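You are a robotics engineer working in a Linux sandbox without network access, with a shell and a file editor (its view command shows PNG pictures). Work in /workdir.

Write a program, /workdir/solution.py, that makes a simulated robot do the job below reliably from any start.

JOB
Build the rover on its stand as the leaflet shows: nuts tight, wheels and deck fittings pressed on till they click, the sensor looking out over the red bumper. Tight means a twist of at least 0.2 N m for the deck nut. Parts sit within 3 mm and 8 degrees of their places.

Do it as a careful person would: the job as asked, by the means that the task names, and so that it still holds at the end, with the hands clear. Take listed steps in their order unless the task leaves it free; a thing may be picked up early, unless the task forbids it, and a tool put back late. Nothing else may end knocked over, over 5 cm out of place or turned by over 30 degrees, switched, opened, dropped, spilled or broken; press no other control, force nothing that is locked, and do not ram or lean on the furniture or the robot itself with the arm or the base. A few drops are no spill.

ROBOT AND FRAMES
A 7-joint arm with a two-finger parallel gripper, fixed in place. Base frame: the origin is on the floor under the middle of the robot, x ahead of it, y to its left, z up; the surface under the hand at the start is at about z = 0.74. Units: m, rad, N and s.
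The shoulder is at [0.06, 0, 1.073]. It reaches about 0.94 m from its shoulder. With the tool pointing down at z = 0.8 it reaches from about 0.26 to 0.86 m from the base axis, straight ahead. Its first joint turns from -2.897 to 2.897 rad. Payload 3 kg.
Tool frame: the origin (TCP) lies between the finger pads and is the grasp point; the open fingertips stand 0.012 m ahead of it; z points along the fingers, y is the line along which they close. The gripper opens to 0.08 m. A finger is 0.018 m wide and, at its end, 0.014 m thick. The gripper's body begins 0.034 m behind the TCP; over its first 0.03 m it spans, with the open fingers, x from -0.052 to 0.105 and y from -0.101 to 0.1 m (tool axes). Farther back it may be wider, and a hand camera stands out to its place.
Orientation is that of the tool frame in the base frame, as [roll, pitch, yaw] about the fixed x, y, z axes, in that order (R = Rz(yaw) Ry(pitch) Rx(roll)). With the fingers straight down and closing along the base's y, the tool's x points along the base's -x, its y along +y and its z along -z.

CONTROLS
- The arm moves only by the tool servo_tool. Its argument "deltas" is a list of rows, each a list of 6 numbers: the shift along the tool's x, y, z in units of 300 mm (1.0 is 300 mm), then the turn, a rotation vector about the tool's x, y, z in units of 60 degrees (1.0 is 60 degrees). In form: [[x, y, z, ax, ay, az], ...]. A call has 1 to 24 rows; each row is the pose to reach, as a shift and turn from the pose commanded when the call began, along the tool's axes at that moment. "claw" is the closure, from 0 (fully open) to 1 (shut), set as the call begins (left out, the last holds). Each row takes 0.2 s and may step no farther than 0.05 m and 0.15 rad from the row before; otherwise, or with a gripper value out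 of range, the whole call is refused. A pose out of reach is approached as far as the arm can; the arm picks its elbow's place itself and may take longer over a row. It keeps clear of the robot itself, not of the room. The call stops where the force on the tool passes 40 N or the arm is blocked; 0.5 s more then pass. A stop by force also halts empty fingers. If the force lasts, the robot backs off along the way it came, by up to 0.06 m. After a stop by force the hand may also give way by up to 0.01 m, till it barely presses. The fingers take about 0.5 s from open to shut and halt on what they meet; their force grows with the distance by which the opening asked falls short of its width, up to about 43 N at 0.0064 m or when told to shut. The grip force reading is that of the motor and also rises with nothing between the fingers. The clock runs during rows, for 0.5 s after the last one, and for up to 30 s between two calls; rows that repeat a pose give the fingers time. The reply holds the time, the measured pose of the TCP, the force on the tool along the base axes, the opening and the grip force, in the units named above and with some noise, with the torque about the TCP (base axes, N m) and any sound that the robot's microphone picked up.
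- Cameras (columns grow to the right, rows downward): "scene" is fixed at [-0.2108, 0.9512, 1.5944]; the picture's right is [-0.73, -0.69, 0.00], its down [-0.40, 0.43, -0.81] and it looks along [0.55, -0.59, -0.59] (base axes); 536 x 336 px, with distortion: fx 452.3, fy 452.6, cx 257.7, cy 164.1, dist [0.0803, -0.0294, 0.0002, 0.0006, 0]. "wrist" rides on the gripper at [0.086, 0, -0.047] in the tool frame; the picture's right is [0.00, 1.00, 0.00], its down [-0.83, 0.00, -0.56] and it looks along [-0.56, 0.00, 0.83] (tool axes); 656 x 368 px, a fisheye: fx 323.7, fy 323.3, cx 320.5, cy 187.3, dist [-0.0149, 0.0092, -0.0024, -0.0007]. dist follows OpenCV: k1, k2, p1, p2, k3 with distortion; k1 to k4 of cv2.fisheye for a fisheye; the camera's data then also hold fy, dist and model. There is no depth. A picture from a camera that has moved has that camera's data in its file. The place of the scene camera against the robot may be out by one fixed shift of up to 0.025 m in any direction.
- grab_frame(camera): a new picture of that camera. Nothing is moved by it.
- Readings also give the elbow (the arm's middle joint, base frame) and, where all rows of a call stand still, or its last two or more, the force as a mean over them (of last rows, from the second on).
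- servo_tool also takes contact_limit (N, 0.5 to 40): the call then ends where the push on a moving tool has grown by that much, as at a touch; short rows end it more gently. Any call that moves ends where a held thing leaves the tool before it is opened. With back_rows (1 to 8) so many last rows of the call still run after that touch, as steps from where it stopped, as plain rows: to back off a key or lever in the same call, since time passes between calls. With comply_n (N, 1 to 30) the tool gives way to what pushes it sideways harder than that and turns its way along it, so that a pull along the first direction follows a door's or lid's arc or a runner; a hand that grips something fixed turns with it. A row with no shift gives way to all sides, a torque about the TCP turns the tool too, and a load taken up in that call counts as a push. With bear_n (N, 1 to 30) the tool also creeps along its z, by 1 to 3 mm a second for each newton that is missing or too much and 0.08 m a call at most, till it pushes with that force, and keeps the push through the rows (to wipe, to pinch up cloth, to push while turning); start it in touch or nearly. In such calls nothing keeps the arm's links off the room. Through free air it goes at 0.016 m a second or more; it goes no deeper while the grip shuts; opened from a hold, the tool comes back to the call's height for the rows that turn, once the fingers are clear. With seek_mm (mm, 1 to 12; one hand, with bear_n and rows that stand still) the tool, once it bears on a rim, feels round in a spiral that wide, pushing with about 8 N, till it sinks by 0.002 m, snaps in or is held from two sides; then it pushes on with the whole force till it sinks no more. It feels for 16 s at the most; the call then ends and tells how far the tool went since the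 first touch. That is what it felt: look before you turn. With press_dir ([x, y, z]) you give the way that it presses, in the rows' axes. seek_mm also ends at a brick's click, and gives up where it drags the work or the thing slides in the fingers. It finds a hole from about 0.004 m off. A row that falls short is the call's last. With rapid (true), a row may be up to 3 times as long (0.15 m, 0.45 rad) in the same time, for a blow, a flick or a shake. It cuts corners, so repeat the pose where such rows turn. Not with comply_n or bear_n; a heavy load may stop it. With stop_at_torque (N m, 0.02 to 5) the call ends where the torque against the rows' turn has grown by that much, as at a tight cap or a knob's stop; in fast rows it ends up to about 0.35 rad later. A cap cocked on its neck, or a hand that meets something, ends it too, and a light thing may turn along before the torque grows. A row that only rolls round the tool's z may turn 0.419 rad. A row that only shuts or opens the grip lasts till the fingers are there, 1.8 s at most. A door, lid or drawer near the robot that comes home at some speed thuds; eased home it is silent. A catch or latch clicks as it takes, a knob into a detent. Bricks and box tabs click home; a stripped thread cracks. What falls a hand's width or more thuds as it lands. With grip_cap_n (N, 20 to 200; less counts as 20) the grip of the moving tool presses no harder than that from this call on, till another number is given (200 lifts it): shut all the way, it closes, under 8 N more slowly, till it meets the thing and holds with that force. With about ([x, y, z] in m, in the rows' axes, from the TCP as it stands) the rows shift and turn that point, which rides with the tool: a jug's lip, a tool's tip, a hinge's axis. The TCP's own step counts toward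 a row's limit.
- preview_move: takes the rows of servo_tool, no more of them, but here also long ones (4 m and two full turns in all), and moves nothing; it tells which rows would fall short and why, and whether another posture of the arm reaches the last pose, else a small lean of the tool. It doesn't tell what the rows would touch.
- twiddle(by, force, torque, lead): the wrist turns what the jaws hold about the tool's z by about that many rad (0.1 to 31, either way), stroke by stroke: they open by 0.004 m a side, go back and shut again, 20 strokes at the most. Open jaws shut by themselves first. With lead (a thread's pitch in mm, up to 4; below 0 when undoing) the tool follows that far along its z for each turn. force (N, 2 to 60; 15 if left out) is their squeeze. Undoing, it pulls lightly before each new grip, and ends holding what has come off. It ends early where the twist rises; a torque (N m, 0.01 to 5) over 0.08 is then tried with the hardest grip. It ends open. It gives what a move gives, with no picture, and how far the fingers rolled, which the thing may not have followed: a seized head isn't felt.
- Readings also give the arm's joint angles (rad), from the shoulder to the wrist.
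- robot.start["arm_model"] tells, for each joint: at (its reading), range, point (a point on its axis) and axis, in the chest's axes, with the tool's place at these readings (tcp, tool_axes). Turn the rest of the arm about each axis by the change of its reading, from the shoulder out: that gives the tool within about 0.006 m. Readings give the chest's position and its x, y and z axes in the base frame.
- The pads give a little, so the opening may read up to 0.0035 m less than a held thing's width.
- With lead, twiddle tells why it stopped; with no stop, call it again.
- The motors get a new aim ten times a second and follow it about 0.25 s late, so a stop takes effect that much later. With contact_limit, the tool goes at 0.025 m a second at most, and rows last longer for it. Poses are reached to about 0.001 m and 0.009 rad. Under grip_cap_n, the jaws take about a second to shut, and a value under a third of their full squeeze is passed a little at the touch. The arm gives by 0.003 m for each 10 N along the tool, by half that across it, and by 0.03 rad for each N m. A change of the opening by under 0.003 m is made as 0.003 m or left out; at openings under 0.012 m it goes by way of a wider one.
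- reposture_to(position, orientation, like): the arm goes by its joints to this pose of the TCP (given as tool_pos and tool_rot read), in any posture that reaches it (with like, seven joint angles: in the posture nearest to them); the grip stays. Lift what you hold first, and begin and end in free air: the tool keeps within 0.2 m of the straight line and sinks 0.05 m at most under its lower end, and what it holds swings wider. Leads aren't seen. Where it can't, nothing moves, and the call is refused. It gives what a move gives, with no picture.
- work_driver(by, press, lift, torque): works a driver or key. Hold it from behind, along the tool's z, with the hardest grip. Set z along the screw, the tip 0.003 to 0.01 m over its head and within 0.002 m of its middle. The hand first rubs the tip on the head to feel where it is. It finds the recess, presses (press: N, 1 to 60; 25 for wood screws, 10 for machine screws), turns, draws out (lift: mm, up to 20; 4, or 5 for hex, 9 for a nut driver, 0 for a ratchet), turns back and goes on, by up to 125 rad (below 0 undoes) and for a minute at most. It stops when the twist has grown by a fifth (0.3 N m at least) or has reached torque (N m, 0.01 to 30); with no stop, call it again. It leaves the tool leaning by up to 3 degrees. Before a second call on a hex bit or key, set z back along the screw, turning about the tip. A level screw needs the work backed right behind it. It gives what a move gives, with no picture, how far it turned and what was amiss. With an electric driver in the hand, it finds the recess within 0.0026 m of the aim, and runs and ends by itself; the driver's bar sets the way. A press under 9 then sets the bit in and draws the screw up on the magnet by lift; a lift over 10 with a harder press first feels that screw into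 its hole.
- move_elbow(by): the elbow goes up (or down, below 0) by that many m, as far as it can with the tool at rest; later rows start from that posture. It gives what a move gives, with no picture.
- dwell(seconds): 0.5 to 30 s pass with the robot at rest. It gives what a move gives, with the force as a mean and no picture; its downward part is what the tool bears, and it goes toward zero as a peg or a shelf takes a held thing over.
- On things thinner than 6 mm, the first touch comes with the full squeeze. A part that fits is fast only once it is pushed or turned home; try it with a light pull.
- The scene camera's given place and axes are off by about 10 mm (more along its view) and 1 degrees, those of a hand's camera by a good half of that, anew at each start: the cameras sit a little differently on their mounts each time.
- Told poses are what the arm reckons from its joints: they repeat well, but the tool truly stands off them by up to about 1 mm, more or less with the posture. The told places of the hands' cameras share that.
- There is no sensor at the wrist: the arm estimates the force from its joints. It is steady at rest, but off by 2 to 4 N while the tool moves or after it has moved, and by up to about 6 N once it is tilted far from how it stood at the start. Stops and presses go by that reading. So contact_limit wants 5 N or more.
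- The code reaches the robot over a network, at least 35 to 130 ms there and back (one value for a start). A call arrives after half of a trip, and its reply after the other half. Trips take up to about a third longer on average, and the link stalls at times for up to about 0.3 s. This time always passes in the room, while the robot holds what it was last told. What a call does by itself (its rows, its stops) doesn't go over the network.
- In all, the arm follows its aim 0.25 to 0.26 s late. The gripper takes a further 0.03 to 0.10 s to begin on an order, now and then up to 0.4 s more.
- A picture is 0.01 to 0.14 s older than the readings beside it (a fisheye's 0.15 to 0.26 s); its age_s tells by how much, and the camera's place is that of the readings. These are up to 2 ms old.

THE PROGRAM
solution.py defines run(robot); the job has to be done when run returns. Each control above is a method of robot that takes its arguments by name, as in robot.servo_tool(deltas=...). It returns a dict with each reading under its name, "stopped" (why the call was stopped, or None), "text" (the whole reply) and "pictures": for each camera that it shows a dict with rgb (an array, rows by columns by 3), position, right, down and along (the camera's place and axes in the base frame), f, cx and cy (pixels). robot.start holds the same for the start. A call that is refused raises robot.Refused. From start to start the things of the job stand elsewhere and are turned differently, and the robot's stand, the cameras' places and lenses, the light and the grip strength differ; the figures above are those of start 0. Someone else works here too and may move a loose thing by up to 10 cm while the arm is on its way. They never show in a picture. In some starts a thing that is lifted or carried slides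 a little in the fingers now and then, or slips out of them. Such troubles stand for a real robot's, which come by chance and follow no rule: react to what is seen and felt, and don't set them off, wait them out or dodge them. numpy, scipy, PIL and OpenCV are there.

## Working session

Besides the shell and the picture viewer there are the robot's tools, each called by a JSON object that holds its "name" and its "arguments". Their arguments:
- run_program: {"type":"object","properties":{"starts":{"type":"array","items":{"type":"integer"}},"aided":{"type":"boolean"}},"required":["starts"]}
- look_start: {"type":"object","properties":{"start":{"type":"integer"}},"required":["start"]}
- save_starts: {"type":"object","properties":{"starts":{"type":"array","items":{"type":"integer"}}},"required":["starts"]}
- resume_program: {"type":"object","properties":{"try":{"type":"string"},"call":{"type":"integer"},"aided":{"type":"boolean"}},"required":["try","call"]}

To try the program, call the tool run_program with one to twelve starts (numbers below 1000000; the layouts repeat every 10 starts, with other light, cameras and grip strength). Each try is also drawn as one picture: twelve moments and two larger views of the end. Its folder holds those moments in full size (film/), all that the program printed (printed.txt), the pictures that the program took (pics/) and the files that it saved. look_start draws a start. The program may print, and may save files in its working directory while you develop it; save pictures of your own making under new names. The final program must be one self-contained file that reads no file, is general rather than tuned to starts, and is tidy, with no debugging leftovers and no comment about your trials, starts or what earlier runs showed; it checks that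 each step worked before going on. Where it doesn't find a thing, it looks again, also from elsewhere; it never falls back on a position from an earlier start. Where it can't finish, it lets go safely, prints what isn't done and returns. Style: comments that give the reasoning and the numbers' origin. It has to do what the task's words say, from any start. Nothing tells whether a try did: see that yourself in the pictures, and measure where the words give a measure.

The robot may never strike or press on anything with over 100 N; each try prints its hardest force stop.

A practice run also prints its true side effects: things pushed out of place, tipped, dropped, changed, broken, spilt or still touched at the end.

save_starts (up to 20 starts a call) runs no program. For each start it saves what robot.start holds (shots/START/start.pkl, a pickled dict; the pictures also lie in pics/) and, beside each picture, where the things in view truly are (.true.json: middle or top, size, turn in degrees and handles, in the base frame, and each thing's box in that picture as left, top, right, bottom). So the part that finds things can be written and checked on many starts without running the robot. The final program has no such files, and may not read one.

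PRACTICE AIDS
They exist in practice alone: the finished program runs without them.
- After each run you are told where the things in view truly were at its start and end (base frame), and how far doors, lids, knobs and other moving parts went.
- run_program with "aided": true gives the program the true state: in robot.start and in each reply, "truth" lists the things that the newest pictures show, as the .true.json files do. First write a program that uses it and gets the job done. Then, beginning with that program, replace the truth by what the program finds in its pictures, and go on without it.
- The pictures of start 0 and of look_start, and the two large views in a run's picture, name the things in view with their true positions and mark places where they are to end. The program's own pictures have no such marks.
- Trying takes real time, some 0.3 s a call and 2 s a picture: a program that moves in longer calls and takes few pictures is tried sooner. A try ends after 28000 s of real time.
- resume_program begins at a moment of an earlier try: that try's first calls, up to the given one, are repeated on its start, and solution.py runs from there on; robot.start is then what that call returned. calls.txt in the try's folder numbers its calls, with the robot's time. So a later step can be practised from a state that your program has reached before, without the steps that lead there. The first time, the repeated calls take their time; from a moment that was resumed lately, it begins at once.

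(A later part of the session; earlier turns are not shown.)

```bash
cd /workdir && cat src/d_picture.py src/e_find.py
```

```text
# ---------------------------------------------------------------------------
# Pictures, and fitting the shapes' edges to them
# ---------------------------------------------------------------------------
# Rows: brightness (played down, since shadows change it), red-green, yellow-blue.
OPPONENT = np.array([[0.33, 0.33, 0.33], [0.7, -0.7, 0.0], [0.4, 0.4, -0.8]], np.float32)

PALE = RGB.min(1) > 0.9  # the whites and greys


class Picture:
    def __init__(self, data, mount=np.eye(4), hand=()):
        self.focal = np.array([data["f"], data["fy"]])
        self.centre = np.array([data["cx"], data["cy"]])
        self.dist, self.fisheye = np.array(data["dist"], float), data["model"] == "fisheye"
        self.told = frame(data["along"], data["right"], data["position"])
        self.T, self.hand = self.told @ mount, list(hand)
        rgb = data["rgb"].astype(np.float32)
        self.size = np.array(rgb.shape[1::-1])
        # The grey table fills most of any picture: its colour gives the cast and the exposure.
        sample = rgb[::4, ::4].reshape(-1, 3)
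        grey = (np.ptp(sample, axis=1) < 0.3 * sample.max(1)) & (sample.max(1) > 45)
        self.rgb = rgb / np.median(sample[grey] if grey.any() else sample + 1, 0).astype(np.float32)
        self.channels = self.rgb @ OPPONENT.T

    def labels(self):
        return paints(self)

    @property
    def eye(self):
        return self.T[:3, 3]

    def project(self, points):
        p = (points - self.eye) @ self.T[:3, :3]
        r, k = np.maximum(np.hypot(p[..., 0], p[..., 1]), 1e-9), self.dist
        if self.fisheye:
            a = np.minimum(np.arctan2(r, p[..., 2]), 1.4)
            a = a * np.polyval([k[3], k[2], k[1], k[0], 1], a * a)
        else:
            a = np.minimum(r / np.maximum(p[..., 2], 1e-6), 1.3)
            a = a * np.polyval([k[4], k[1], k[0], 1], a * a)
        return self.centre + self.focal * p[..., :2] * (a / r)[..., None]

    def rays(self, pixels):
        n = ((np.asarray(pixels, float) - self.centre) / self.focal).reshape(-1, 1, 2)
        undo = cv2.fisheye.undistortPoints if self.fisheye else cv2.undistortPoints
        n = undo(n, np.eye(3), self.dist).reshape(-1, 2)
        return unit(np.c_[n, np.ones(len(n))] @ self.T[:3, :3].T)

    def on_plane(self, pixels, z):
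        d = self.rays(pixels)
        return self.eye + d * ((z - self.eye[2]) / np.minimum(d[:, 2:], -0.05))

    def inside(self, pixels, border=4):
        # The fisheye's image circle ends 1.08 rad off its axis.
        lit = np.linalg.norm((pixels - self.centre) / self.focal, axis=-1) < 1.03
        return lit & (pixels >= border).all(-1) & (pixels < self.size - 1 - border).all(-1)


def sample(image, pixels):
    flat = pixels.reshape(-1, 2).astype(np.float32)
    grid = np.resize(flat, (len(flat) // 512 + 1, 512, 2))
    values = cv2.remap(image, grid, None, cv2.INTER_LINEAR, borderMode=cv2.BORDER_REPLICATE)
    return values.reshape(-1, *image.shape[2:])[:len(flat)].reshape(pixels.shape[:-1] + image.shape[2:])


class Edges:
    """The edges of one body that a picture should show, with the change of colour across each."""

    def __init__(self, picture, body, others):
        self.picture, self.body = picture, body
        sharp, true, along, solid = body.shape.outline(apply(inv(body.T), picture.eye))
        points, along = apply(body.T, sharp), along @ body.T[:3, :3].T
        pixels = picture.project(points)
        tangent = picture.project(points + MM * along) - pixels
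        length = np.linalg.norm(tangent, axis=1)
        span = np.linalg.norm(points - picture.eye, axis=1)
        keep = picture.inside(pixels) & (length * span > 0.3 * MM * picture.focal[0])
        self.points = true[keep]
        self.normal = unit(tangent[keep]) @ [[0, 1], [-1, 0]]
        if not keep.any():
            return
        # Rays close by and a blur's width off, on both sides, tell what meets at the edge.
        probes = pixels[keep] + np.array([-2.6, -0.4, 0.4, 2.6])[:, None, None] * self.normal
        hits = cast([body] + list(others) + picture.hand, picture.eye, picture.rays(probes))
        depth, colour, normal, owner = (h.reshape(4, keep.sum(), *h.shape[1:]) for h in hits)
        own = ((owner[1:3, :, 0] == 0) & (owner[1:3, :, 1] == solid[keep])).any(0)
        seen = own & (depth[1:3].min(0) > span[keep] - 2 * MM) & (colour != COLOUR["hand"]).all(0)
        # Upright faces get less light, and so does what lies behind an edge.
        shade = 0.72 + 0.28 * normal[..., 2]
        shade *= np.where(depth > span[keep] + 3.5 * MM, np.where(colour == 0, 0.92, 0.72), 1)
        expected = RGB[colour] * shade[..., None] @ OPPONENT.T
        change = expected[2] - expected[1]
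        size = np.linalg.norm(change, axis=1)
        crowd = np.linalg.norm(expected[[0, 3]] - expected[[1, 2]], axis=2).sum(0)
        weight = np.minimum(size / 0.4, 1) / (1 + (3 * crowd / (size + 1e-6)) ** 2)
        weight *= np.minimum(length[keep] * body.shape.step / MM / 3, 1)  # points 3 px apart count fully
        seen &= (size > 0.08) & (weight > 0.03)
        self.points, self.normal, self.change, self.weight = \
            self.points[seen], self.normal[seen], unit(change[seen]), weight[seen]
        # Close to the hand, in its shadow, white may as well look darker than grey.
        self.either = (PALE[colour[1:3]].all(0) & (span[keep] < 0.2))[seen]

    def pixels(self):
        return self.picture.project(apply(self.body.T, self.points))

    def search(self, reach):
        """Find each edge within reach (px) of where it is expected."""
        steps = np.arange(-2 * int(reach + 2.5), 2 * int(reach + 2.5) + 1) / 2
        start = self.pixels()
        line = start[:, None] + steps[:, None] * self.normal[:, None]
        side = (self.normal @ [[0, 1], [-1, 0]])[:, None]
        profile = sum(sample(self.picture.channels, line + k * side) for k in (-1, 0, 1)) / 3
        value = np.einsum("nsc,nc->ns", profile, self.change)
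        slope = (value[:, 3:-1] - value[:, 1:-3] + value[:, 4:] - value[:, :-4]) / 3
        slope[self.either] = np.abs(slope[self.either])
        left, peak, right, at = slope[:, :-2], slope[:, 1:-1], slope[:, 2:], steps[3:-3]
        merit = np.where((peak >= left) & (peak > right), peak, 0) * np.exp(-(at / reach) ** 2)
        i, j = np.arange(len(merit)), merit.argmax(1)
        left, peak, right = left[i, j], peak[i, j], right[i, j]
        offset = at[j] + np.clip(0.25 * (right - left) / np.maximum(2 * peak - left - right, 1e-6), -0.5, 0.5)
        self.found = start + offset[:, None] * self.normal
        # The grain makes slopes of about 0.01 a pixel.
        self.strength = np.clip((peak - 0.012) / 0.04, 0, 1) * (merit[i, j] > 0)

    def misfit(self):
        return ((self.found - self.pixels()) * self.normal).sum(1)

    def jacobian(self, T):
        """Pixels along the normal for a twist of the body, given in the frame T."""
        points = apply(self.body.T, self.points)
        shifted = self.picture.project(points + 1e-5 * T[:3, :3].T[:, None]) - self.picture.project(points)
        slope = (shifted * self.normal).sum(2).T / 1e-5
        return np.hstack([slope, np.cross(apply(inv(T), points), slope)])


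def twist(x):
    return pose(x[:3]) @ turn(x[3:])


def agreement(edges):
    """The share of the expected edges that the pictures show in place, and their total weight."""
    total = sum(e.weight.sum() for e in edges)
    met = sum((e.weight * e.strength * np.exp(-(e.misfit() / 1.3) ** 2)).sum() for e in edges)
    return met / max(total, 1e-6), total


def fit(body, pictures, others, slack, axes=None, reaches=(6, 4, 3, 2, 2)):
    """Move the body so that its edges meet those of the pictures.

    slack holds how far it may be expected to shift along and turn about the three
    axes (default: the base's), about its middle.  Returns the agreement and its weight."""
    home = body.T
    F = pose(body.middle, None if axes is None else axes[:3, :3])
    x = np.zeros(6)
    for k, reach in enumerate(reaches):
        if k in (0, len(reaches) - 3):
            edges = [e for e in (Edges(p, body, others) for p in pictures) if len(e.points)]
        for e in edges:
            e.search(reach)
        for _ in range(3):
            H = np.diag(1 / np.maximum(slack, 1e-7) ** 2)
            g = -H @ x
            for e in edges:
                r, J = e.misfit(), e.jacobian(moved(F, F[:3, :3] @ x[:3]))
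                w = e.weight * e.strength / (1 + (r / (0.3 * reach)) ** 2) ** 2
                H, g = H + J.T @ (w[:, None] * J), g + J.T @ (w * r)
            x = x + np.linalg.solve(H, g)
            body.T = F @ twist(x) @ inv(F) @ home
    return agreement(edges)


def calibrate(chassis, pictures, others, mount):
    """Fit the chassis, which stands level at a known height, and the camera's mount together.

    The told place of the camera is off by about 6 mm and 0.6 degrees, always alike.  Each
    picture is also off by a little of its own, since the arm's readings are not exact.
    Returns the mount and the agreement of the edges."""
    slack = np.r_[[8 * MM] * 3, [1 * DEG] * 3,
                  1, 1, 0.15 * MM, 1e-5, 1e-5, 1,
                  np.tile([0.15 * MM] * 3 + [0.03 * DEG] * 3, len(pictures))]
    x = np.r_[mount[:3, 3], rotvec(mount), np.zeros(len(slack) - 6)]
    home = shift(*chassis.T[:2, 3], ROVER.rests[0][2, 3]) @ rot_z(heading(chassis.T[:, 0]))
    for reach in (14, 10, 7, 5, 3, 2, 2):
        edges = [(j, e) for j, p in enumerate(pictures) if len((e := Edges(p, chassis, others)).points)]
        for _, e in edges:
            e.search(reach)
        for _ in range(3):
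            H = np.diag(1 / slack ** 2)
            g = -H @ x
            for j, e in edges:
                r, camera = e.misfit(), -e.jacobian(e.picture.T)
                J = np.hstack([camera, e.jacobian(pose(chassis.T[:3, 3])), camera])
                k = np.r_[0:12, 12 + 6 * j:18 + 6 * j]
                w = e.weight * e.strength / (1 + (r / (0.3 * reach)) ** 2) ** 2
                H[np.ix_(k, k)] += J.T @ (w[:, None] * J)
                g[k] += J.T @ (w * r)
            x = x + np.linalg.solve(H, g)
            chassis.T = moved(home @ turn(x[9:12]), x[6:9])
            for picture, d in zip(pictures, x[12:].reshape(-1, 6)):
                picture.T = picture.told @ twist(x[:6]) @ twist(d)
    return twist(x[:6]), agreement([e for _, e in edges])[0]


# ---------------------------------------------------------------------------
# Finding things: colour blobs say where to try, a drawn template says how the
# thing lies, and its edges then give the exact pose.
# ---------------------------------------------------------------------------
UNKNOWN = COLOUR["hand"]


def match_table():
    """MATCH[expected, seen]: +1 where a pixel bears a paint out, -1 where it belies it."""
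    M = 2 * np.eye(len(PAINT)) - 1
    c = COLOUR
    M[c["brass"], c["yellow"]] = 1
    M[[c["brass"], c["yellow"]], c["wood"]] = 0  # yellow blurred into grey
    M[c["white"], c["wood"]] = 0  # white lit by the cradle
    M[c["label"], [c["white"], c["table"], c["black"], c["wood"]]] = 1, 0, 0, 0  # it has print on it
    M[c["steel"], [c["table"], c["white"], c["black"]]] = 0, 0.6, -0.4
    M[c["hole"], [c["table"], c["black"], c["wood"], c["yellow"], c["white"], c["orange"]]] = 0.5, 1, 0.5, 0, 0, 0
    M[:, UNKNOWN] = M[UNKNOWN] = M[c["table"]] = 0
    return M


MATCH = match_table()
# The same for what lies behind a part.  The table may be in shade or in the sun.
BACK = MATCH.copy()
BACK[COLOUR["table"], :UNKNOWN] = -1
BACK[COLOUR["table"], [COLOUR["table"], COLOUR["white"], COLOUR["black"]]] = 0.3, 0, 0
BACK[COLOUR["white"], COLOUR["table"]] = BACK[COLOUR["steel"], COLOUR["table"]] = 0.3


def paints(picture):
    """The paint of each pixel.  The limits lie midway between the paints' hues and saturations."""
    hue, sat, value = cv2.split(cv2.cvtColor(cv2.GaussianBlur(picture.rgb, (3, 3), 0.6), cv2.COLOR_RGB2HSV))
    hue = (hue + 60) % 360 - 60
    label = np.where(sat < 0.33, COLOUR["table"], UNKNOWN).astype(np.uint8)
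    label[(value < 0.45) & (sat < 0.5)] = COLOUR["black"]
    for name, low, high, least in (("wood", 20, 48, 0.33), ("blue", 205, 240, 0.5), ("red", -25, 11, 0.5),
                                   ("orange", 11, 30, 0.66), ("yellow", 31, 64, 0.62), ("green", 95, 155, 0.33)):
        label[(hue > low) & (hue < high) & (sat > least) & (value > (0.45 if name == "wood" else 0.18))] = COLOUR[name]
    # White is grey that is brighter than any 45 mm square of grey it could be part of.
    grey = label == COLOUR["table"]
    span = (picture.eye[2] - TABLE_Z) / max(-picture.T[2, 2], 0.6)
    square = np.ones((int(picture.focal[0] * 0.045 / span) | 1,) * 2, np.uint8)
    inner = cv2.erode(grey.astype(np.uint8), np.ones((5, 5), np.uint8)) > 0
    floor = cv2.erode(np.where(inner, cv2.blur(value, (5, 5)), 9).astype(np.float32), square)
    ground = cv2.dilate(np.where(floor < 9, floor, 0).astype(np.float32), square)
    label[grey & (value > 1.2 * ground)] = COLOUR["white"]
    columns, rows = np.meshgrid(*map(np.arange, picture.size))
    label[~picture.inside(np.dstack([columns, rows]), 1)] = UNKNOWN
    return cover(picture, label, picture.hand)


def cover(picture, label, bodies):
    """Blot these bodies out of a picture of labels."""
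    for body in bodies:
        for solid in body.shape.solids:
            points = apply(body.T @ solid.T, solid.points)
            points = points[unit(points - picture.eye) @ picture.T[:3, 2] > 0.3]
            if len(points) > 2:
                hull = cv2.convexHull(np.round(picture.project(points)).astype(np.int32))
                cv2.fillConvexPoly(label, hull, UNKNOWN)
                cv2.polylines(label, [hull], True, UNKNOWN, 3)
    return label


def blobs(picture, label, colour, z):
    """Middle (at height z) and area of each patch of one paint."""
    mask = cv2.morphologyEx((label == colour).astype(np.uint8), cv2.MORPH_OPEN, np.ones((2, 2), np.uint8))
    _, _, stats, centres = cv2.connectedComponentsWithStats(mask)
    keep = np.flatnonzero(stats[1:, 4] > 12) + 1
    if not len(keep):
        return []
    points = picture.on_plane(centres[keep], z)
    areas = stats[keep, 4] * ((points - picture.eye) ** 2).sum(1) / picture.focal.prod()
    return list(zip(points, areas))


def template(picture, body, count, others=()):
    """A grid of pixels over the body, the paint that each should show, and the grid's pitch."""
    reach = picture.focal[0] * body.shape.radius / np.linalg.norm(body.middle - picture.eye) * 1.1
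    steps = np.linspace(-reach, reach, count)
    pixels = picture.project(body.middle) + np.stack(np.meshgrid(steps, steps), -1).reshape(-1, 2)
    _, colour, normal, owner = cast([body, *others], picture.eye, picture.rays(pixels))
    colour[(colour == COLOUR["white"]) & (normal[:, 2] < 0.7)] = COLOUR["steel"]  # in shade it is as grey as the table
    hit = owner[:, 0] == 0
    return pixels[hit], colour[hit], steps[1] - steps[0]


def look_up(label, pixels):
    u = np.clip(np.round(pixels).astype(int), 0, np.array(label.shape[::-1]) - 1)
    return label[u[..., 1], u[..., 0]]


def slide(picture, label, body, count, stride):
    """Slide the body's template over the labels: the best share of it borne out, and the pose there."""
    pixels, colour, pitch = template(picture, body, count)
    steps = np.arange(-6, 7) * pitch * stride
    shifts = np.stack(np.meshgrid(steps, steps), -1).reshape(-1, 2)
    score = MATCH[colour, look_up(label, pixels + shifts[:, None])].sum(1) - 1e-3 * np.abs(shifts).sum(1)
    best = score.argmax()
    middle = picture.on_plane(picture.project(body.middle) + shifts[best], body.middle[2])[0]
    return score[best] / max(len(colour), 1), moved(body.T, middle - body.middle)


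def spun(T, about, angle):
    """T turned about the upright through a point."""
    return pose(about) @ rot_z(angle) @ pose(-about) @ T


def guesses(picture, label, kind, rests, spot):
    """The poses near the spot under which the kind best covers the labels."""
    rough = []
    for rest in rests:
        alike = kind.fold if abs(rest[2, 2]) > 0.9 else 1
        turns = 24 // alike if alike else 1
        trials = [slide(picture, label, Part(kind, shift(*spot[:2]) @ rot_z(i * 15 * DEG) @ rest), 20, 1.2)
                  for i in range(turns)]
        rough += [t for i, t in enumerate(trials) if t[0] >= max(trials[i - 1][0], trials[(i + 1) % turns][0])]
    rough.sort(key=lambda t: -t[0])
    fine = [max((slide(picture, label, Part(kind, spun(T, apply(T, kind.shape.middle), a * DEG)), 32, 0.4)
                 for a in (0, -5, 5, -10, 10)), key=lambda t: t[0])
            for share, T in rough[:4] if share > max(0.1, 0.65 * rough[0][0])]
    return [T for share, T in fine if share > max(0.15, 0.7 * max(f[0] for f in fine))]


def likeness(body, pictures, others):
    """How well the paints agree, from -1 to 1.  Small patches, like a wheel's cap, weigh more than their share."""
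    total, count = np.zeros(len(PAINT)), np.zeros(len(PAINT))
    for picture in pictures:
        pixels, colour, _ = template(picture, body, 40, others)
        seen = look_up(picture.labels, pixels)
        told = (seen != UNKNOWN) & (~np.isin(colour, (COLOUR["steel"], COLOUR["label"])) | (MATCH[colour, seen] != 0))
        np.add.at(total, colour[told], MATCH[colour, seen][told])
        np.add.at(count, colour[told], 1)
    return (total / np.sqrt(count + 9)).sum() / max((count / np.sqrt(count + 9)).sum(), 1e-6)


def seeing(body, pictures, most):
    """The nearest of the pictures that have the body in their frame."""
    fit_in = [p for p in pictures if p.inside(p.project(body.middle), 8)]
    return sorted(fit_in, key=lambda p: np.linalg.norm(p.eye - body.middle))[:most]


def near(body, others, distance=0.12):
    return [o for o in others if o is not body and
            np.linalg.norm(o.middle - body.middle) < distance + o.shape.radius + body.shape.radius]


# A part on the table may shift and turn on it; the table's height is known to about half a millimetre.
ON_TABLE = np.array([10 * MM, 10 * MM, 0.3 * MM, 0.2 * DEG, 0.2 * DEG, 20 * DEG])


SURE = 0.45  # a score that only the real thing gets, even from afar
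FAIR = 0.33  # look-alikes stay under 0.3


def judge(part, pictures, others, slack=ON_TABLE, axes=None, reaches=(6, 4, 3, 2, 2)):
    """Fit the part and score it from 0 to 1 by its edges and its paints."""
    others = near(part, others)
    share, weight = fit(part, pictures, others, slack, axes, reaches)
    part.share = share * min(weight / 8, 1)
    part.score = part.share * max(likeness(part, pictures, others), 0)
    return part.score


def overlap(a, b):
    inner = apply(a.T, 0.5 * (a.shape.points[::5] + a.shape.middle))
    return b.distance(inner).min() < 0


def search(kind, wanted, pictures, known, where, fallen=False):
    """What looks like this kind at places that `where` admits, the best first."""
    rests = kind.laid + kind.fallen * fallen
    height = apply(rests[0], kind.shape.middle)[2]
    size = kind.shape.radius ** 2
    seeds = []
    for picture in pictures:
        label = cover(picture, picture.labels.copy(), known)
        seeds += [(np.linalg.norm(spot - picture.eye) * (1 + abs(np.log(area / size / 1.3))), spot, picture, label)
                  for spot, area in blobs(picture, label, kind.key, height)
                  if 0.08 * size < area < 8 * size and where(spot)]
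    best = []
    for _, spot, picture, label in sorted(seeds, key=lambda s: s[0]):
        if any(p.score > SURE and np.linalg.norm(p.middle - spot) < 0.9 * kind.shape.radius for p in best):
            continue
        for T in guesses(picture, label, kind, rests, spot):
            part = Part(kind, T)
            judge(part, seeing(part, pictures, 3), known)
            rivals = [p for p in best if overlap(part, p)]
            if part.score > max([0.1] + [p.score for p in rivals]) and \
                    not any(overlap(part, o) for o in near(part, known, 0)):
                best = [p for p in best if p not in rivals] + [part]
        if sum(p.score > SURE for p in best) >= wanted:
            break
    return sorted(best, key=lambda p: -p.score)


@functools.cache
def surface(kind):
    """About 200 points all over a kind, from its middle, with their normals and paints."""
    random, middle, rows = np.random.default_rng(0), 2 * EZ, []
    body = Body(kind.shape, pose(middle - kind.shape.middle))
    for along in unit(random.normal(size=(60, 3))):
        eye = middle - along
        rays = unit(along + random.uniform(-1, 1, (40, 2)) @ frame(along, EX)[:3, :2].T * kind.shape.radius)
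        depth, colour, normal, owner = cast([body], eye, rays)
        rows.append(np.c_[eye + rays * depth[:, None] - middle, normal, colour][owner[:, 0] == 0])
    rows = random.permutation(np.vstack(rows))[:200]
    colour = rows[:, 6].astype(int)
    return rows[:, :3], rows[:, 3:6], np.where(colour == COLOUR["white"], COLOUR["steel"], colour)


class Backdrop:
    """What a picture would show, at every third pixel, if there were only the known bodies."""

    def __init__(self, picture, known):
        self.picture = picture
        self.pixels = np.dstack(np.meshgrid(*(np.arange(0, n, 3) for n in picture.size)))
        self.rays = picture.rays(self.pixels).reshape(*self.pixels.shape[:2], 3)
        depth, colour, _, _ = cast(known, picture.eye, self.rays.reshape(-1, 3))
        self.depth, self.colour = depth.reshape(self.rays.shape[:2]), colour.reshape(self.rays.shape[:2])

    def unexplained(self, kind):
        """Where a paint of this kind shows that is not expected: the points on the backdrop, and the rays to them."""
        seen = look_up(self.picture.labels, self.pixels)
        own = (seen == kind.key) | (seen == COLOUR["table"]) & (kind.key == COLOUR["white"])
        odd = cv2.erode((own & (BACK[self.colour, seen] <= 0)).astype(np.uint8), np.ones((2, 2), np.uint8)) > 0
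        return np.c_[self.picture.eye + self.rays[odd] * self.depth[odd, None], self.rays[odd]]

    def gain(self, points, normals, colour):
        """How much better the picture is explained by each of these sets of surface points."""
        view = self.picture.eye - points
        span, pixels = np.linalg.norm(view, axis=-1), self.picture.project(points)
        seen = look_up(self.picture.labels, pixels)
        shown = np.maximum((normals * view).sum(-1) / span, 0) * (span < look_up(self.depth, pixels / 3) + 3 * MM)
        return (shown * (MATCH[colour, seen] - BACK[look_up(self.colour, pixels / 3), seen])).sum(-1)


# A part that leans on something may be any way round.
ASKEW = np.r_[[4 * MM] * 3, [8 * DEG] * 3]


def rummage(kind, pictures, known, spot):
    """Look near the spot for a part that has fallen on something, so that neither its height nor its lie is known.

    Random poses in front of the unexplained patches are improved step by step; the best is returned, or None."""
    backdrops, random = [Backdrop(p, known) for p in pictures], np.random.default_rng(0)
    patches = np.vstack([b.unexplained(kind) for b in backdrops])
    patches = patches[np.linalg.norm(patches[:, :2] - spot[:2], axis=1) < 0.2]
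    if len(patches) < 4:
        return None
    (points, normals, colour), size = surface(kind), kind.shape.radius

    def gain(R, p):
        at, facing = points @ R.transpose(0, 2, 1) + p[:, None], normals @ R.transpose(0, 2, 1)
        sunk = np.maximum(TABLE_Z - at[..., 2].min(1) - 2 * MM, 0)
        return sum(b.gain(at, facing, colour) for b in backdrops) - 5 * sunk / MM

    def jolts(n, angle):
        return Rotation.from_rotvec(random.normal(0, angle, (n, 3))).as_matrix()

    n = 2400
    lies = np.array([rot_z(a * DEG) @ rest for rest in kind.rests for a in range(0, 360, 10)])[:, :3, :3]
    picks = random.choice(patches, n)
    R = jolts(n, 0.3) @ random.choice(lies, n)
    p = picks[:, :3] - picks[:, 3:] * random.uniform(0, size + 0.01, (n, 1)) + random.normal(0, 0.3 * size, (n, 3))
    value = gain(R, p)
    for stage, keep in enumerate((100, 60, 60, 40, 40, 24, 24, 16, 16, 12)):
        best, brood, scale = np.argsort(-value)[:keep], 900 // keep, 0.8 ** stage
        R, p = np.repeat(R[best], brood, 0), np.repeat(p[best], brood, 0)
        child = np.arange(len(p)) % brood > 0  # the first of each brood is the parent itself
        R[child] = jolts(child.sum(), 0.25 * scale) @ R[child]
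        p[child] += random.normal(0, (0.1 * size + 2 * MM) * scale, (child.sum(), 3))
        value = gain(R, p).reshape(keep, brood)
        best = np.arange(keep) * brood + value.argmax(1)
        R, p, value = R[best], p[best], value.max(1)
    parts = [Part(kind, pose(p[i], R[i]) @ pose(-kind.shape.middle) @ flip)
             for i in np.argsort(-value)[:5] if value[i] > 0 for flip in kind.flips]
    return max(parts, key=lambda part: judge(part, pictures, known, ASKEW, reaches=(9, 6, 4, 3, 2, 2)), default=None)


def find_leaflet(pictures, chassis):
    """The leaflet leans back at 60 degrees behind the rover; its white foot is a long straight edge on the table."""
    back, across = np.meshgrid(np.arange(0.1, 0.5, 0.004), np.arange(-0.6, 0.6, 0.005), indexing="ij")
    grid = np.stack([-back, across, 0 * back], -1)
    best = -np.inf, None
    for yaw in np.arange(-26, 27, 2) * DEG:
        F = pose(np.r_[chassis.T[:2, 3], TABLE_Z]) @ rot_z(heading(chassis.T[:, 0]) + yaw)
        step, count = np.zeros((2, len(back) - 3, back.shape[1]))
        for picture in pictures:
            pixels = picture.project(apply(F, grid))
            white, seen = sample(picture.rgb, pixels).min(2), look_up(picture.labels, pixels) != UNKNOWN
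            both = seen[3:] & seen[:-3]
            step += both * (np.clip(white[3:] - np.maximum(white[:-3], 0.85), 0, 0.35) - 0.1)
            count += both
        score = cv2.blur(step / np.maximum(count, 1), (int(LEAFLET_WIDTH / 0.005), 1), borderType=cv2.BORDER_CONSTANT)
        i, j = np.unravel_index(score.argmax(), score.shape)
        if score[i, j] > best[0]:
            best = score[i, j], F @ pose(grid[i + 1, j]) @ rot_y(60 * DEG)
    return Body(LEAFLET, best[1]) if best[0] > 0.06 else None
```

```bash
cd /workdir && cat src/f_arm.py
```

```text
# ---------------------------------------------------------------------------
# The arm
# ---------------------------------------------------------------------------
class Trouble(Exception):
    """A step did not go as planned; the caller makes things safe and tries again."""


class Kinematics:
    """The arm's own model, to tell beforehand what it can reach and along which way."""

    def __init__(self, start):
        model = start["arm_model"]
        chest = pose(start["chest position"], np.array(start["chest axes"]).T)
        self.at = np.array(model["at"])
        self.low, self.high = np.array(model["range"]).T
        self.points = apply(chest, model["point"])
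        self.axes = unit(np.array(model["axis"]) @ chest[:3, :3].T)
        tool = np.array(model["tool_axes"])
        self.home = chest @ frame(tool[2], tool[0], model["tcp"])
        self.shoulder = self.points[0]
        self.cross = np.cross(np.eye(3), self.axes[:, None])

    def forward(self, q):
        """Tool poses, joint points and joint axes for a batch of postures."""
        n = len(q)
        R, p = np.tile(np.eye(3), (n, 1, 1)), np.zeros((n, 3))
        points, axes = np.zeros((n, 7, 3)), np.zeros((n, 7, 3))
        a = (q - self.at)[..., None, None]
        turns = np.eye(3) + np.sin(a) * self.cross + (1 - np.cos(a)) * (self.cross @ self.cross)
        for j in range(7):
            points[:, j], axes[:, j] = R @ self.points[j] + p, R @ self.axes[j]
            R = R @ turns[:, j]
            p = points[:, j] - R @ self.points[j]
        T = np.tile(np.eye(4), (n, 1, 1))
        T[:, :3, :3], T[:, :3, 3] = R, p
        return T @ self.home, points, axes

    def seed(self, T):
        """The plain elbow-up posture that faces each pose."""
        q = np.tile([0.0, 0.6, 0.0, 1.9, 0.0, 0.6, 0.0], (len(T), 1))
        wrist = T[:, :3, 3] - 0.2 * T[:, :3, 2] - self.shoulder
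        q[:, 0] = np.arctan2(wrist[:, 1], wrist[:, 0])
        now = self.forward(q)[0]
        spin = Rotation.from_matrix(now[:, :3, :3].transpose(0, 2, 1) @ T[:, :3, :3]).as_quat()
        middle = (self.low[6] + self.high[6]) / 2
        q[:, 6] = middle + wrap(2 * np.arctan2(spin[:, 2], spin[:, 3]) - middle)
        return q

    def solve(self, T, q=None, margin=0.08):
        """Damped least squares for a batch of poses: postures, and which are reached."""
        T = np.asarray(T)
        q = self.seed(T) if q is None else np.array(np.broadcast_to(q, (len(T), 7)))
        margin = np.broadcast_to(margin, len(T))[:, None]
        low, high = self.low + margin, self.high - margin
        low[:, 3:4] = 0.47 + 3.5 * margin  # the elbow is stretched at 0.47 rad; at 0.75 there are 7 mm to spare
        q = np.clip(q, low, high)
        miss, live = np.full(len(T), np.inf), np.arange(len(T))
        for k in range(30):
            now, points, axes = self.forward(q[live])
            spin = np.cross(now[:, :3, :3], T[live, :3, :3], axis=1).sum(2) / 2
            error = np.hstack([T[live, :3, 3] - now[:, :3, 3], 0.3 * spin])
            size = np.linalg.norm(error, axis=1) + ((now[:, :3, :3] * T[live, :3, :3]).sum((1, 2)) < 1)
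            go = (size > 0.0005) & ((k < 8) | (size < 0.97 * miss[live]))
            miss[live], live = size, live[go]
            if not len(live):
                break
            J = np.concatenate([np.cross(axes, now[:, None, :3, 3] - points), 0.3 * axes], 2)[go]
            free = np.ones((len(live), 7, 1))
            for _ in range(2):  # a joint that is at its end and pushed outward sits the step out
                W = J * free
                step = (W @ np.linalg.solve(W.transpose(0, 2, 1) @ W + 0.0004 * np.eye(6), error[go, :, None]))[..., 0]
                free[((q[live] <= low[live]) & (step < 0)) | ((q[live] >= high[live]) & (step > 0))] = 0
            step /= np.maximum(1, np.abs(step).max(1, keepdims=True) / 0.4)
            q[live] = np.clip(q[live] + step, low[live], high[live])
        return q, miss < 0.001


FAR = 0.02  # clearances beyond this are not told apart
HAND_BOXES = np.array([np.r_[s.T[:3, 3], s.half] for s in PALM.solids + FINGER.solids])


class Room:
    """Everything that the hand has to keep off."""

    def __init__(self, bodies, leaflet):
        self.leaflet = leaflet
        self.floor = 0 if leaflet else 0.27  # till the leaflet is found, the hand stays above its height
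        self.clouds = [apply(b.T, b.shape.points) for b in bodies + [leaflet] if b]
        self.balls = np.reshape([np.r_[b.middle, b.shape.radius] for b in bodies + [leaflet] if b], (-1, 4))
        self.tops = [(ball[:2], ball[3], cloud[:, 2].max()) for ball, cloud, _ in zip(self.balls, self.clouds, bodies)]

    def points(self, middle, radius, lowest, stride=1):
        close = np.linalg.norm(self.balls[:, :3] - middle, axis=1) < self.balls[:, 3] + radius + FAR
        points = np.vstack([self.clouds[i][::stride] for i in np.flatnonzero(close)] + [np.zeros((0, 3))])
        return points[points[:, 2] > lowest - FAR]

    @staticmethod
    def boxes(opening):
        middle, half = HAND_BOXES[:, :3].copy(), HAND_BOXES[:, 3:]
        middle[len(PALM.solids):, 1] += opening / 2
        return middle, half

    @staticmethod
    def height(tool, opening=0.04):
        """How far the hand's lowest corner is above the table."""
        middle, half = Room.boxes(opening)
        x, y, z = tool[2, :3]
        return (middle @ [x, -abs(y), z] - half @ np.abs([x, y, z])).min() + tool[2, 3] - TABLE_Z

    def clearance(self, tool, opening):
        """The least distance from the hand to any thing.  The hand is alike on both sides of its y = 0."""
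        middle, half = self.boxes(opening)
        for stride in (15, 1):  # a few of the points mostly show a collision already
            points = self.points(apply(tool, [0.02, 0, -0.08]), 0.17, TABLE_Z + self.height(tool), stride)
            p = tool[:3, :3].T @ (points - tool[:3, 3]).T
            p[1] = np.abs(p[1])
            p = p[:, (p[2] < 0.012 + FAR) & (p[1] < 0.102 + FAR) & (np.abs(p[0] - 0.027) < 0.079 + FAR)]
            squares = sum(np.maximum(np.abs(p[i] - middle[:, i, None]) - half[:, i, None], 0) ** 2 for i in range(3))
            if not squares.all():
                break
        return np.sqrt(squares.min(initial=FAR ** 2))

    def load_clearance(self, body):
        points = self.points(body.middle, body.shape.radius, apply(body.T, body.shape.points)[:, 2].min())
        points = points[np.linalg.norm(points - body.middle, axis=1) < body.shape.radius + FAR]
        return min(body.distance(points).min(), FAR) if len(points) else FAR

    def links_clear(self, joints):
        """For a batch of postures: whether wrist and forearm, 65 mm thick about their axes, pass."""
        links = np.stack([joints[:, 5], 0.6 * joints[:, 5] + 0.4 * joints[:, 3]], 1)
        clear = links[..., 2] > TABLE_Z + 0.08
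        for middle, radius, top in self.tops:
            clear &= (links[..., 2] > top + 0.07) | (np.linalg.norm(links[..., :2] - middle, axis=2) > radius + 0.07)
        if self.leaflet:
            clear &= self.leaflet.distance(links) > 0.08
        return clear.all(1)


# The wrist camera in the tool frame, as far as choosing viewpoints needs it.
CAMERA = frame([-0.56, 0, 0.83], EY, (0.086, 0, -0.047))
OPEN = 0.08
CARRY = 0.028  # how far above the table a part is carried
LEVERS = np.array([0.8, 0.8, 0.5, 0.5, 0.25, 0.25, 0.15])  # how far each joint swings the hand, in m per rad


class Arm:
    def __init__(self, robot):
        self.robot, self.reading = robot, robot.start
        self.kinematics = Kinematics(robot.start)
        self.mount = np.eye(4)
        self.load = None  # the part in the fingers ...
        self.hold = None  # ... and the tool's pose in that part's frame
        self.heard = ""

    @property
    def T(self):
        return pose(self.reading["tool_pos"], Rotation.from_euler("xyz", self.reading["tool_rot"]).as_matrix())

    @property
    def opening(self):
        return self.reading["grip_width"]

    @property
    def force(self):
        return np.array(self.reading["force"])

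    def call(self, control, **arguments):
        try:
            self.reading = getattr(self.robot, control)(**arguments)
        except self.robot.Refused as refusal:
            raise Trouble(f"{control} was refused: {refusal}")
        self.heard += "".join(line for line in self.reading["text"].splitlines() if line.startswith("heard"))
        if self.load:
            self.load.T = self.T @ inv(self.hold)
        return self.reading

    def rows(self, poses, **options):
        """Pass through these poses.  Returns whether the arm went all the way.

        A call's rows count from the pose last commanded, for which the measured one stands in."""
        origin = self.T
        for i in range(0, len(poses), 20):
            steps = [inv(origin) @ T for T in poses[i:i + 20]]
            deltas = [[float(v) for v in np.r_[D[:3, 3] / 0.3, rotvec(D) / (60 * DEG)]] for D in steps]
            reply = self.call("servo_tool", deltas=deltas, **options)
            if reply["stopped"] or "out of reach" in reply["text"]:
                return False
            origin = origin @ steps[-1]
        return True

    def line(self, T, step=0.02, **options):
        distance, angle = gap(self.T, T)
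        n = int(max(distance / step, angle / 0.1)) + 1
        return self.rows([blend(self.T, T, k / n) for k in range(1, n + 1)], **options)

    def grip(self, opening):
        self.rows([self.T], claw=closure(opening))

    def picture(self):
        time.sleep(0.7)  # the arm settles, and the picture is up to 0.26 s old
        data = self.robot.grab_frame(camera="wrist")["pictures"]["wrist"]
        return Picture(data, self.mount, fingers(self.T, self.opening))

    def strain(self, poses, room):
        """A cost for each pose that grows toward the joints' ends.

        It is inf where the arm can't get with its elbow up and its links clear of things."""
        if not len(poses):
            return np.zeros(0)
        model = self.kinematics
        q, good = model.solve(poses)
        good &= (np.abs(q[:, 2]) < 0.8) & room.links_clear(model.forward(q)[1])
        excess = np.maximum([q[:, 3] - 2.75, 1.1 - q[:, 3], np.abs(q[:, 2]) - 0.3, -0.15 - q[:, 5]], 0)
        roll = q[:, 6] - (model.low[6] + model.high[6]) / 2
        return np.where(good, [8, 4, 3, 4] @ excess + roll ** 2 / 12, np.inf)

    def margin(self, T, room, width):
        """How far the hand at T, and what it holds, keep off things and off the table."""
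        clear = min(room.clearance(T, width), room.height(T) - room.floor)
        return min(clear, room.load_clearance(Body(self.load.shape, T @ inv(self.hold)))) if self.load else clear

    def passes(self, T, room, width):
        """Whether the hand may go across at T, even if a loose thing has been moved.

        The empty hand passes over the tallest of them (a wheel, 61 mm).  A load goes just
        over the flat ones (24 mm), so that it has not far to fall if it slips out."""
        lowest = room.height(T)
        if self.load:
            lowest = min(lowest, apply(T @ inv(self.hold), self.load.shape.points)[:, 2].min() - TABLE_Z)
        return lowest > (CARRY if self.load else 0.07) and self.margin(T, room, width) > 0.65 * FAR

    def across(self, ends, room, width, least):
        """Postures from above one end to above the other, with the TCP no lower than `least` nor higher than need be."""
        model = self.kinematics
        n = int(np.abs(ends[1] - ends[0]) @ LEVERS / 0.015) + 2
        seeds, index = np.linspace(*ends, n), np.arange(n)
        poses = model.forward(seeds)[0]
        a, b = poses[[0, -1], :3, 3]
        heights = np.maximum(np.linspace(a[2], b[2], n), least)
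        if self.load and not least:  # the hand turns about its load, which stays over the table
            reach, angle = np.linspace(np.hypot(*a[:2]), np.hypot(*b[:2]), n), np.linspace(heading(a), heading(b), n)
            poses[:, 0, 3], poses[:, 1, 3] = reach * np.cos(angle), reach * np.sin(angle)
            heights[1:-1] = min(a[2], b[2])
        base = np.where(index < n / 2, a[2], b[2])
        postures, blocked = seeds.copy(), np.ones(n, bool)
        for attempt in range(16):
            poses[:, 2, 3], before = (heights - 0.012 * np.abs(index - index[:, None])).max(1), poses[:, 2, 3].copy()
            new = np.flatnonzero(blocked | (poses[:, 2, 3] != before))
            # Away from the ends the arm draws back from its joints' limits, so it may not follow exactly.
            spare = 0.05 + 0.02 * np.minimum(index, index[::-1]) + 1.5 * np.maximum(poses[:, 2, 3] - base, 0)
            postures[new] = model.solve(poses[new], seeds[new], np.minimum(spare[new], 0.2))[0]
            reached, joints, _ = model.forward(postures[new])
            blocked[new] = [not (clear and self.passes(T, room, width)) for T, clear in zip(reached, room.links_clear(joints))]
            if not blocked.any():
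                return postures
            heights = poses[:, 2, 3] + blocked * (0.008 + 0.003 * attempt)
        return None

    def way(self, goal, room, width, least):
        """Poses that lead up, across and down to the goal; None if there is no room."""
        model = self.kinematics
        ends = model.solve([self.T], self.reading["joint angles"], 0.02)[0][0], model.solve([goal])[0][0]
        stops = self.across(ends, room, width, least)
        if stops is None:
            return None
        legs = []
        for T, q, top in zip((self.T, goal), ends, model.forward(stops[[0, -1]])[0]):
            rise = np.linspace(0, max(top[2, 3] - T[2, 3], 0), 5)[1:-1]
            legs.append([q, *model.solve([moved(T, h * EZ) for h in rise], q, np.minimum(0.05 + 1.5 * rise, 0.2))[0]])
        stops = [*legs[0], *stops, *legs[1][::-1]]
        q = np.vstack([np.linspace(u, v, int(np.abs(v - u) @ LEVERS / 0.012) + 2)[1:] for u, v in zip(stops, stops[1:])])
        poses = model.forward(q)[0]
        # Going up and down, the way may be nearly as narrow as it is at its ends.
        narrow = 0.6 * min(self.margin(T, room, width) for T in (self.T, goal)) - MM
        return [self.T, *poses, goal] if all(self.margin(T, room, width) > narrow for T in poses) else None

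    def travel(self, goal, room, opening=None):
        """Go to the goal, within a few mm, at 0.2 m/s or with a load at half that."""
        options = {} if opening is None else {"claw": closure(opening)}
        for least in (0, 0.92, 0.98, 1.08):  # the arm places its elbow itself, so it may fall short where the model would not
            way = self.way(goal, room, max(self.opening, opening or 0), least)
            if way:
                self.rows(thin(way, 0.022 if self.load else 0.04, 0.135), **options)
                if self.reading["stopped"]:
                    raise Trouble("the part slipped out" if "left the tool" in self.reading["text"] else
                                  "the arm was stopped on its way")
                distance, angle = gap(self.T, goal)
                if distance < 0.008 and angle < 0.05:
                    return
            note("travel: no way" if not way else "travel: fell short", least)  #D
        raise Trouble("the arm finds no way to get there")


def closure(opening):
    return float(np.clip(1 - opening / OPEN, 0, 1))


def thin(poses, step, angle):
    """As few of the poses after the first as keep the steps between them this short, and cut no corner."""
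    kept = [poses[0]]
    for last, T in zip(poses, poses[1:]):
        chord, before = T[:3, 3] - kept[-1][:3, 3], last[:3, 3] - kept[-1][:3, 3]
        if np.linalg.norm(chord) > step or gap(T, kept[-1])[1] > angle or \
                np.linalg.norm(np.cross(before, unit(chord))) > 4 * MM:
            kept.append(last)
    return kept[1:] + [poses[-1]]


def lean(T):
    """The tool's angle from straight down."""
    return np.arccos(np.clip(-T[2, 2], -1, 1))
```

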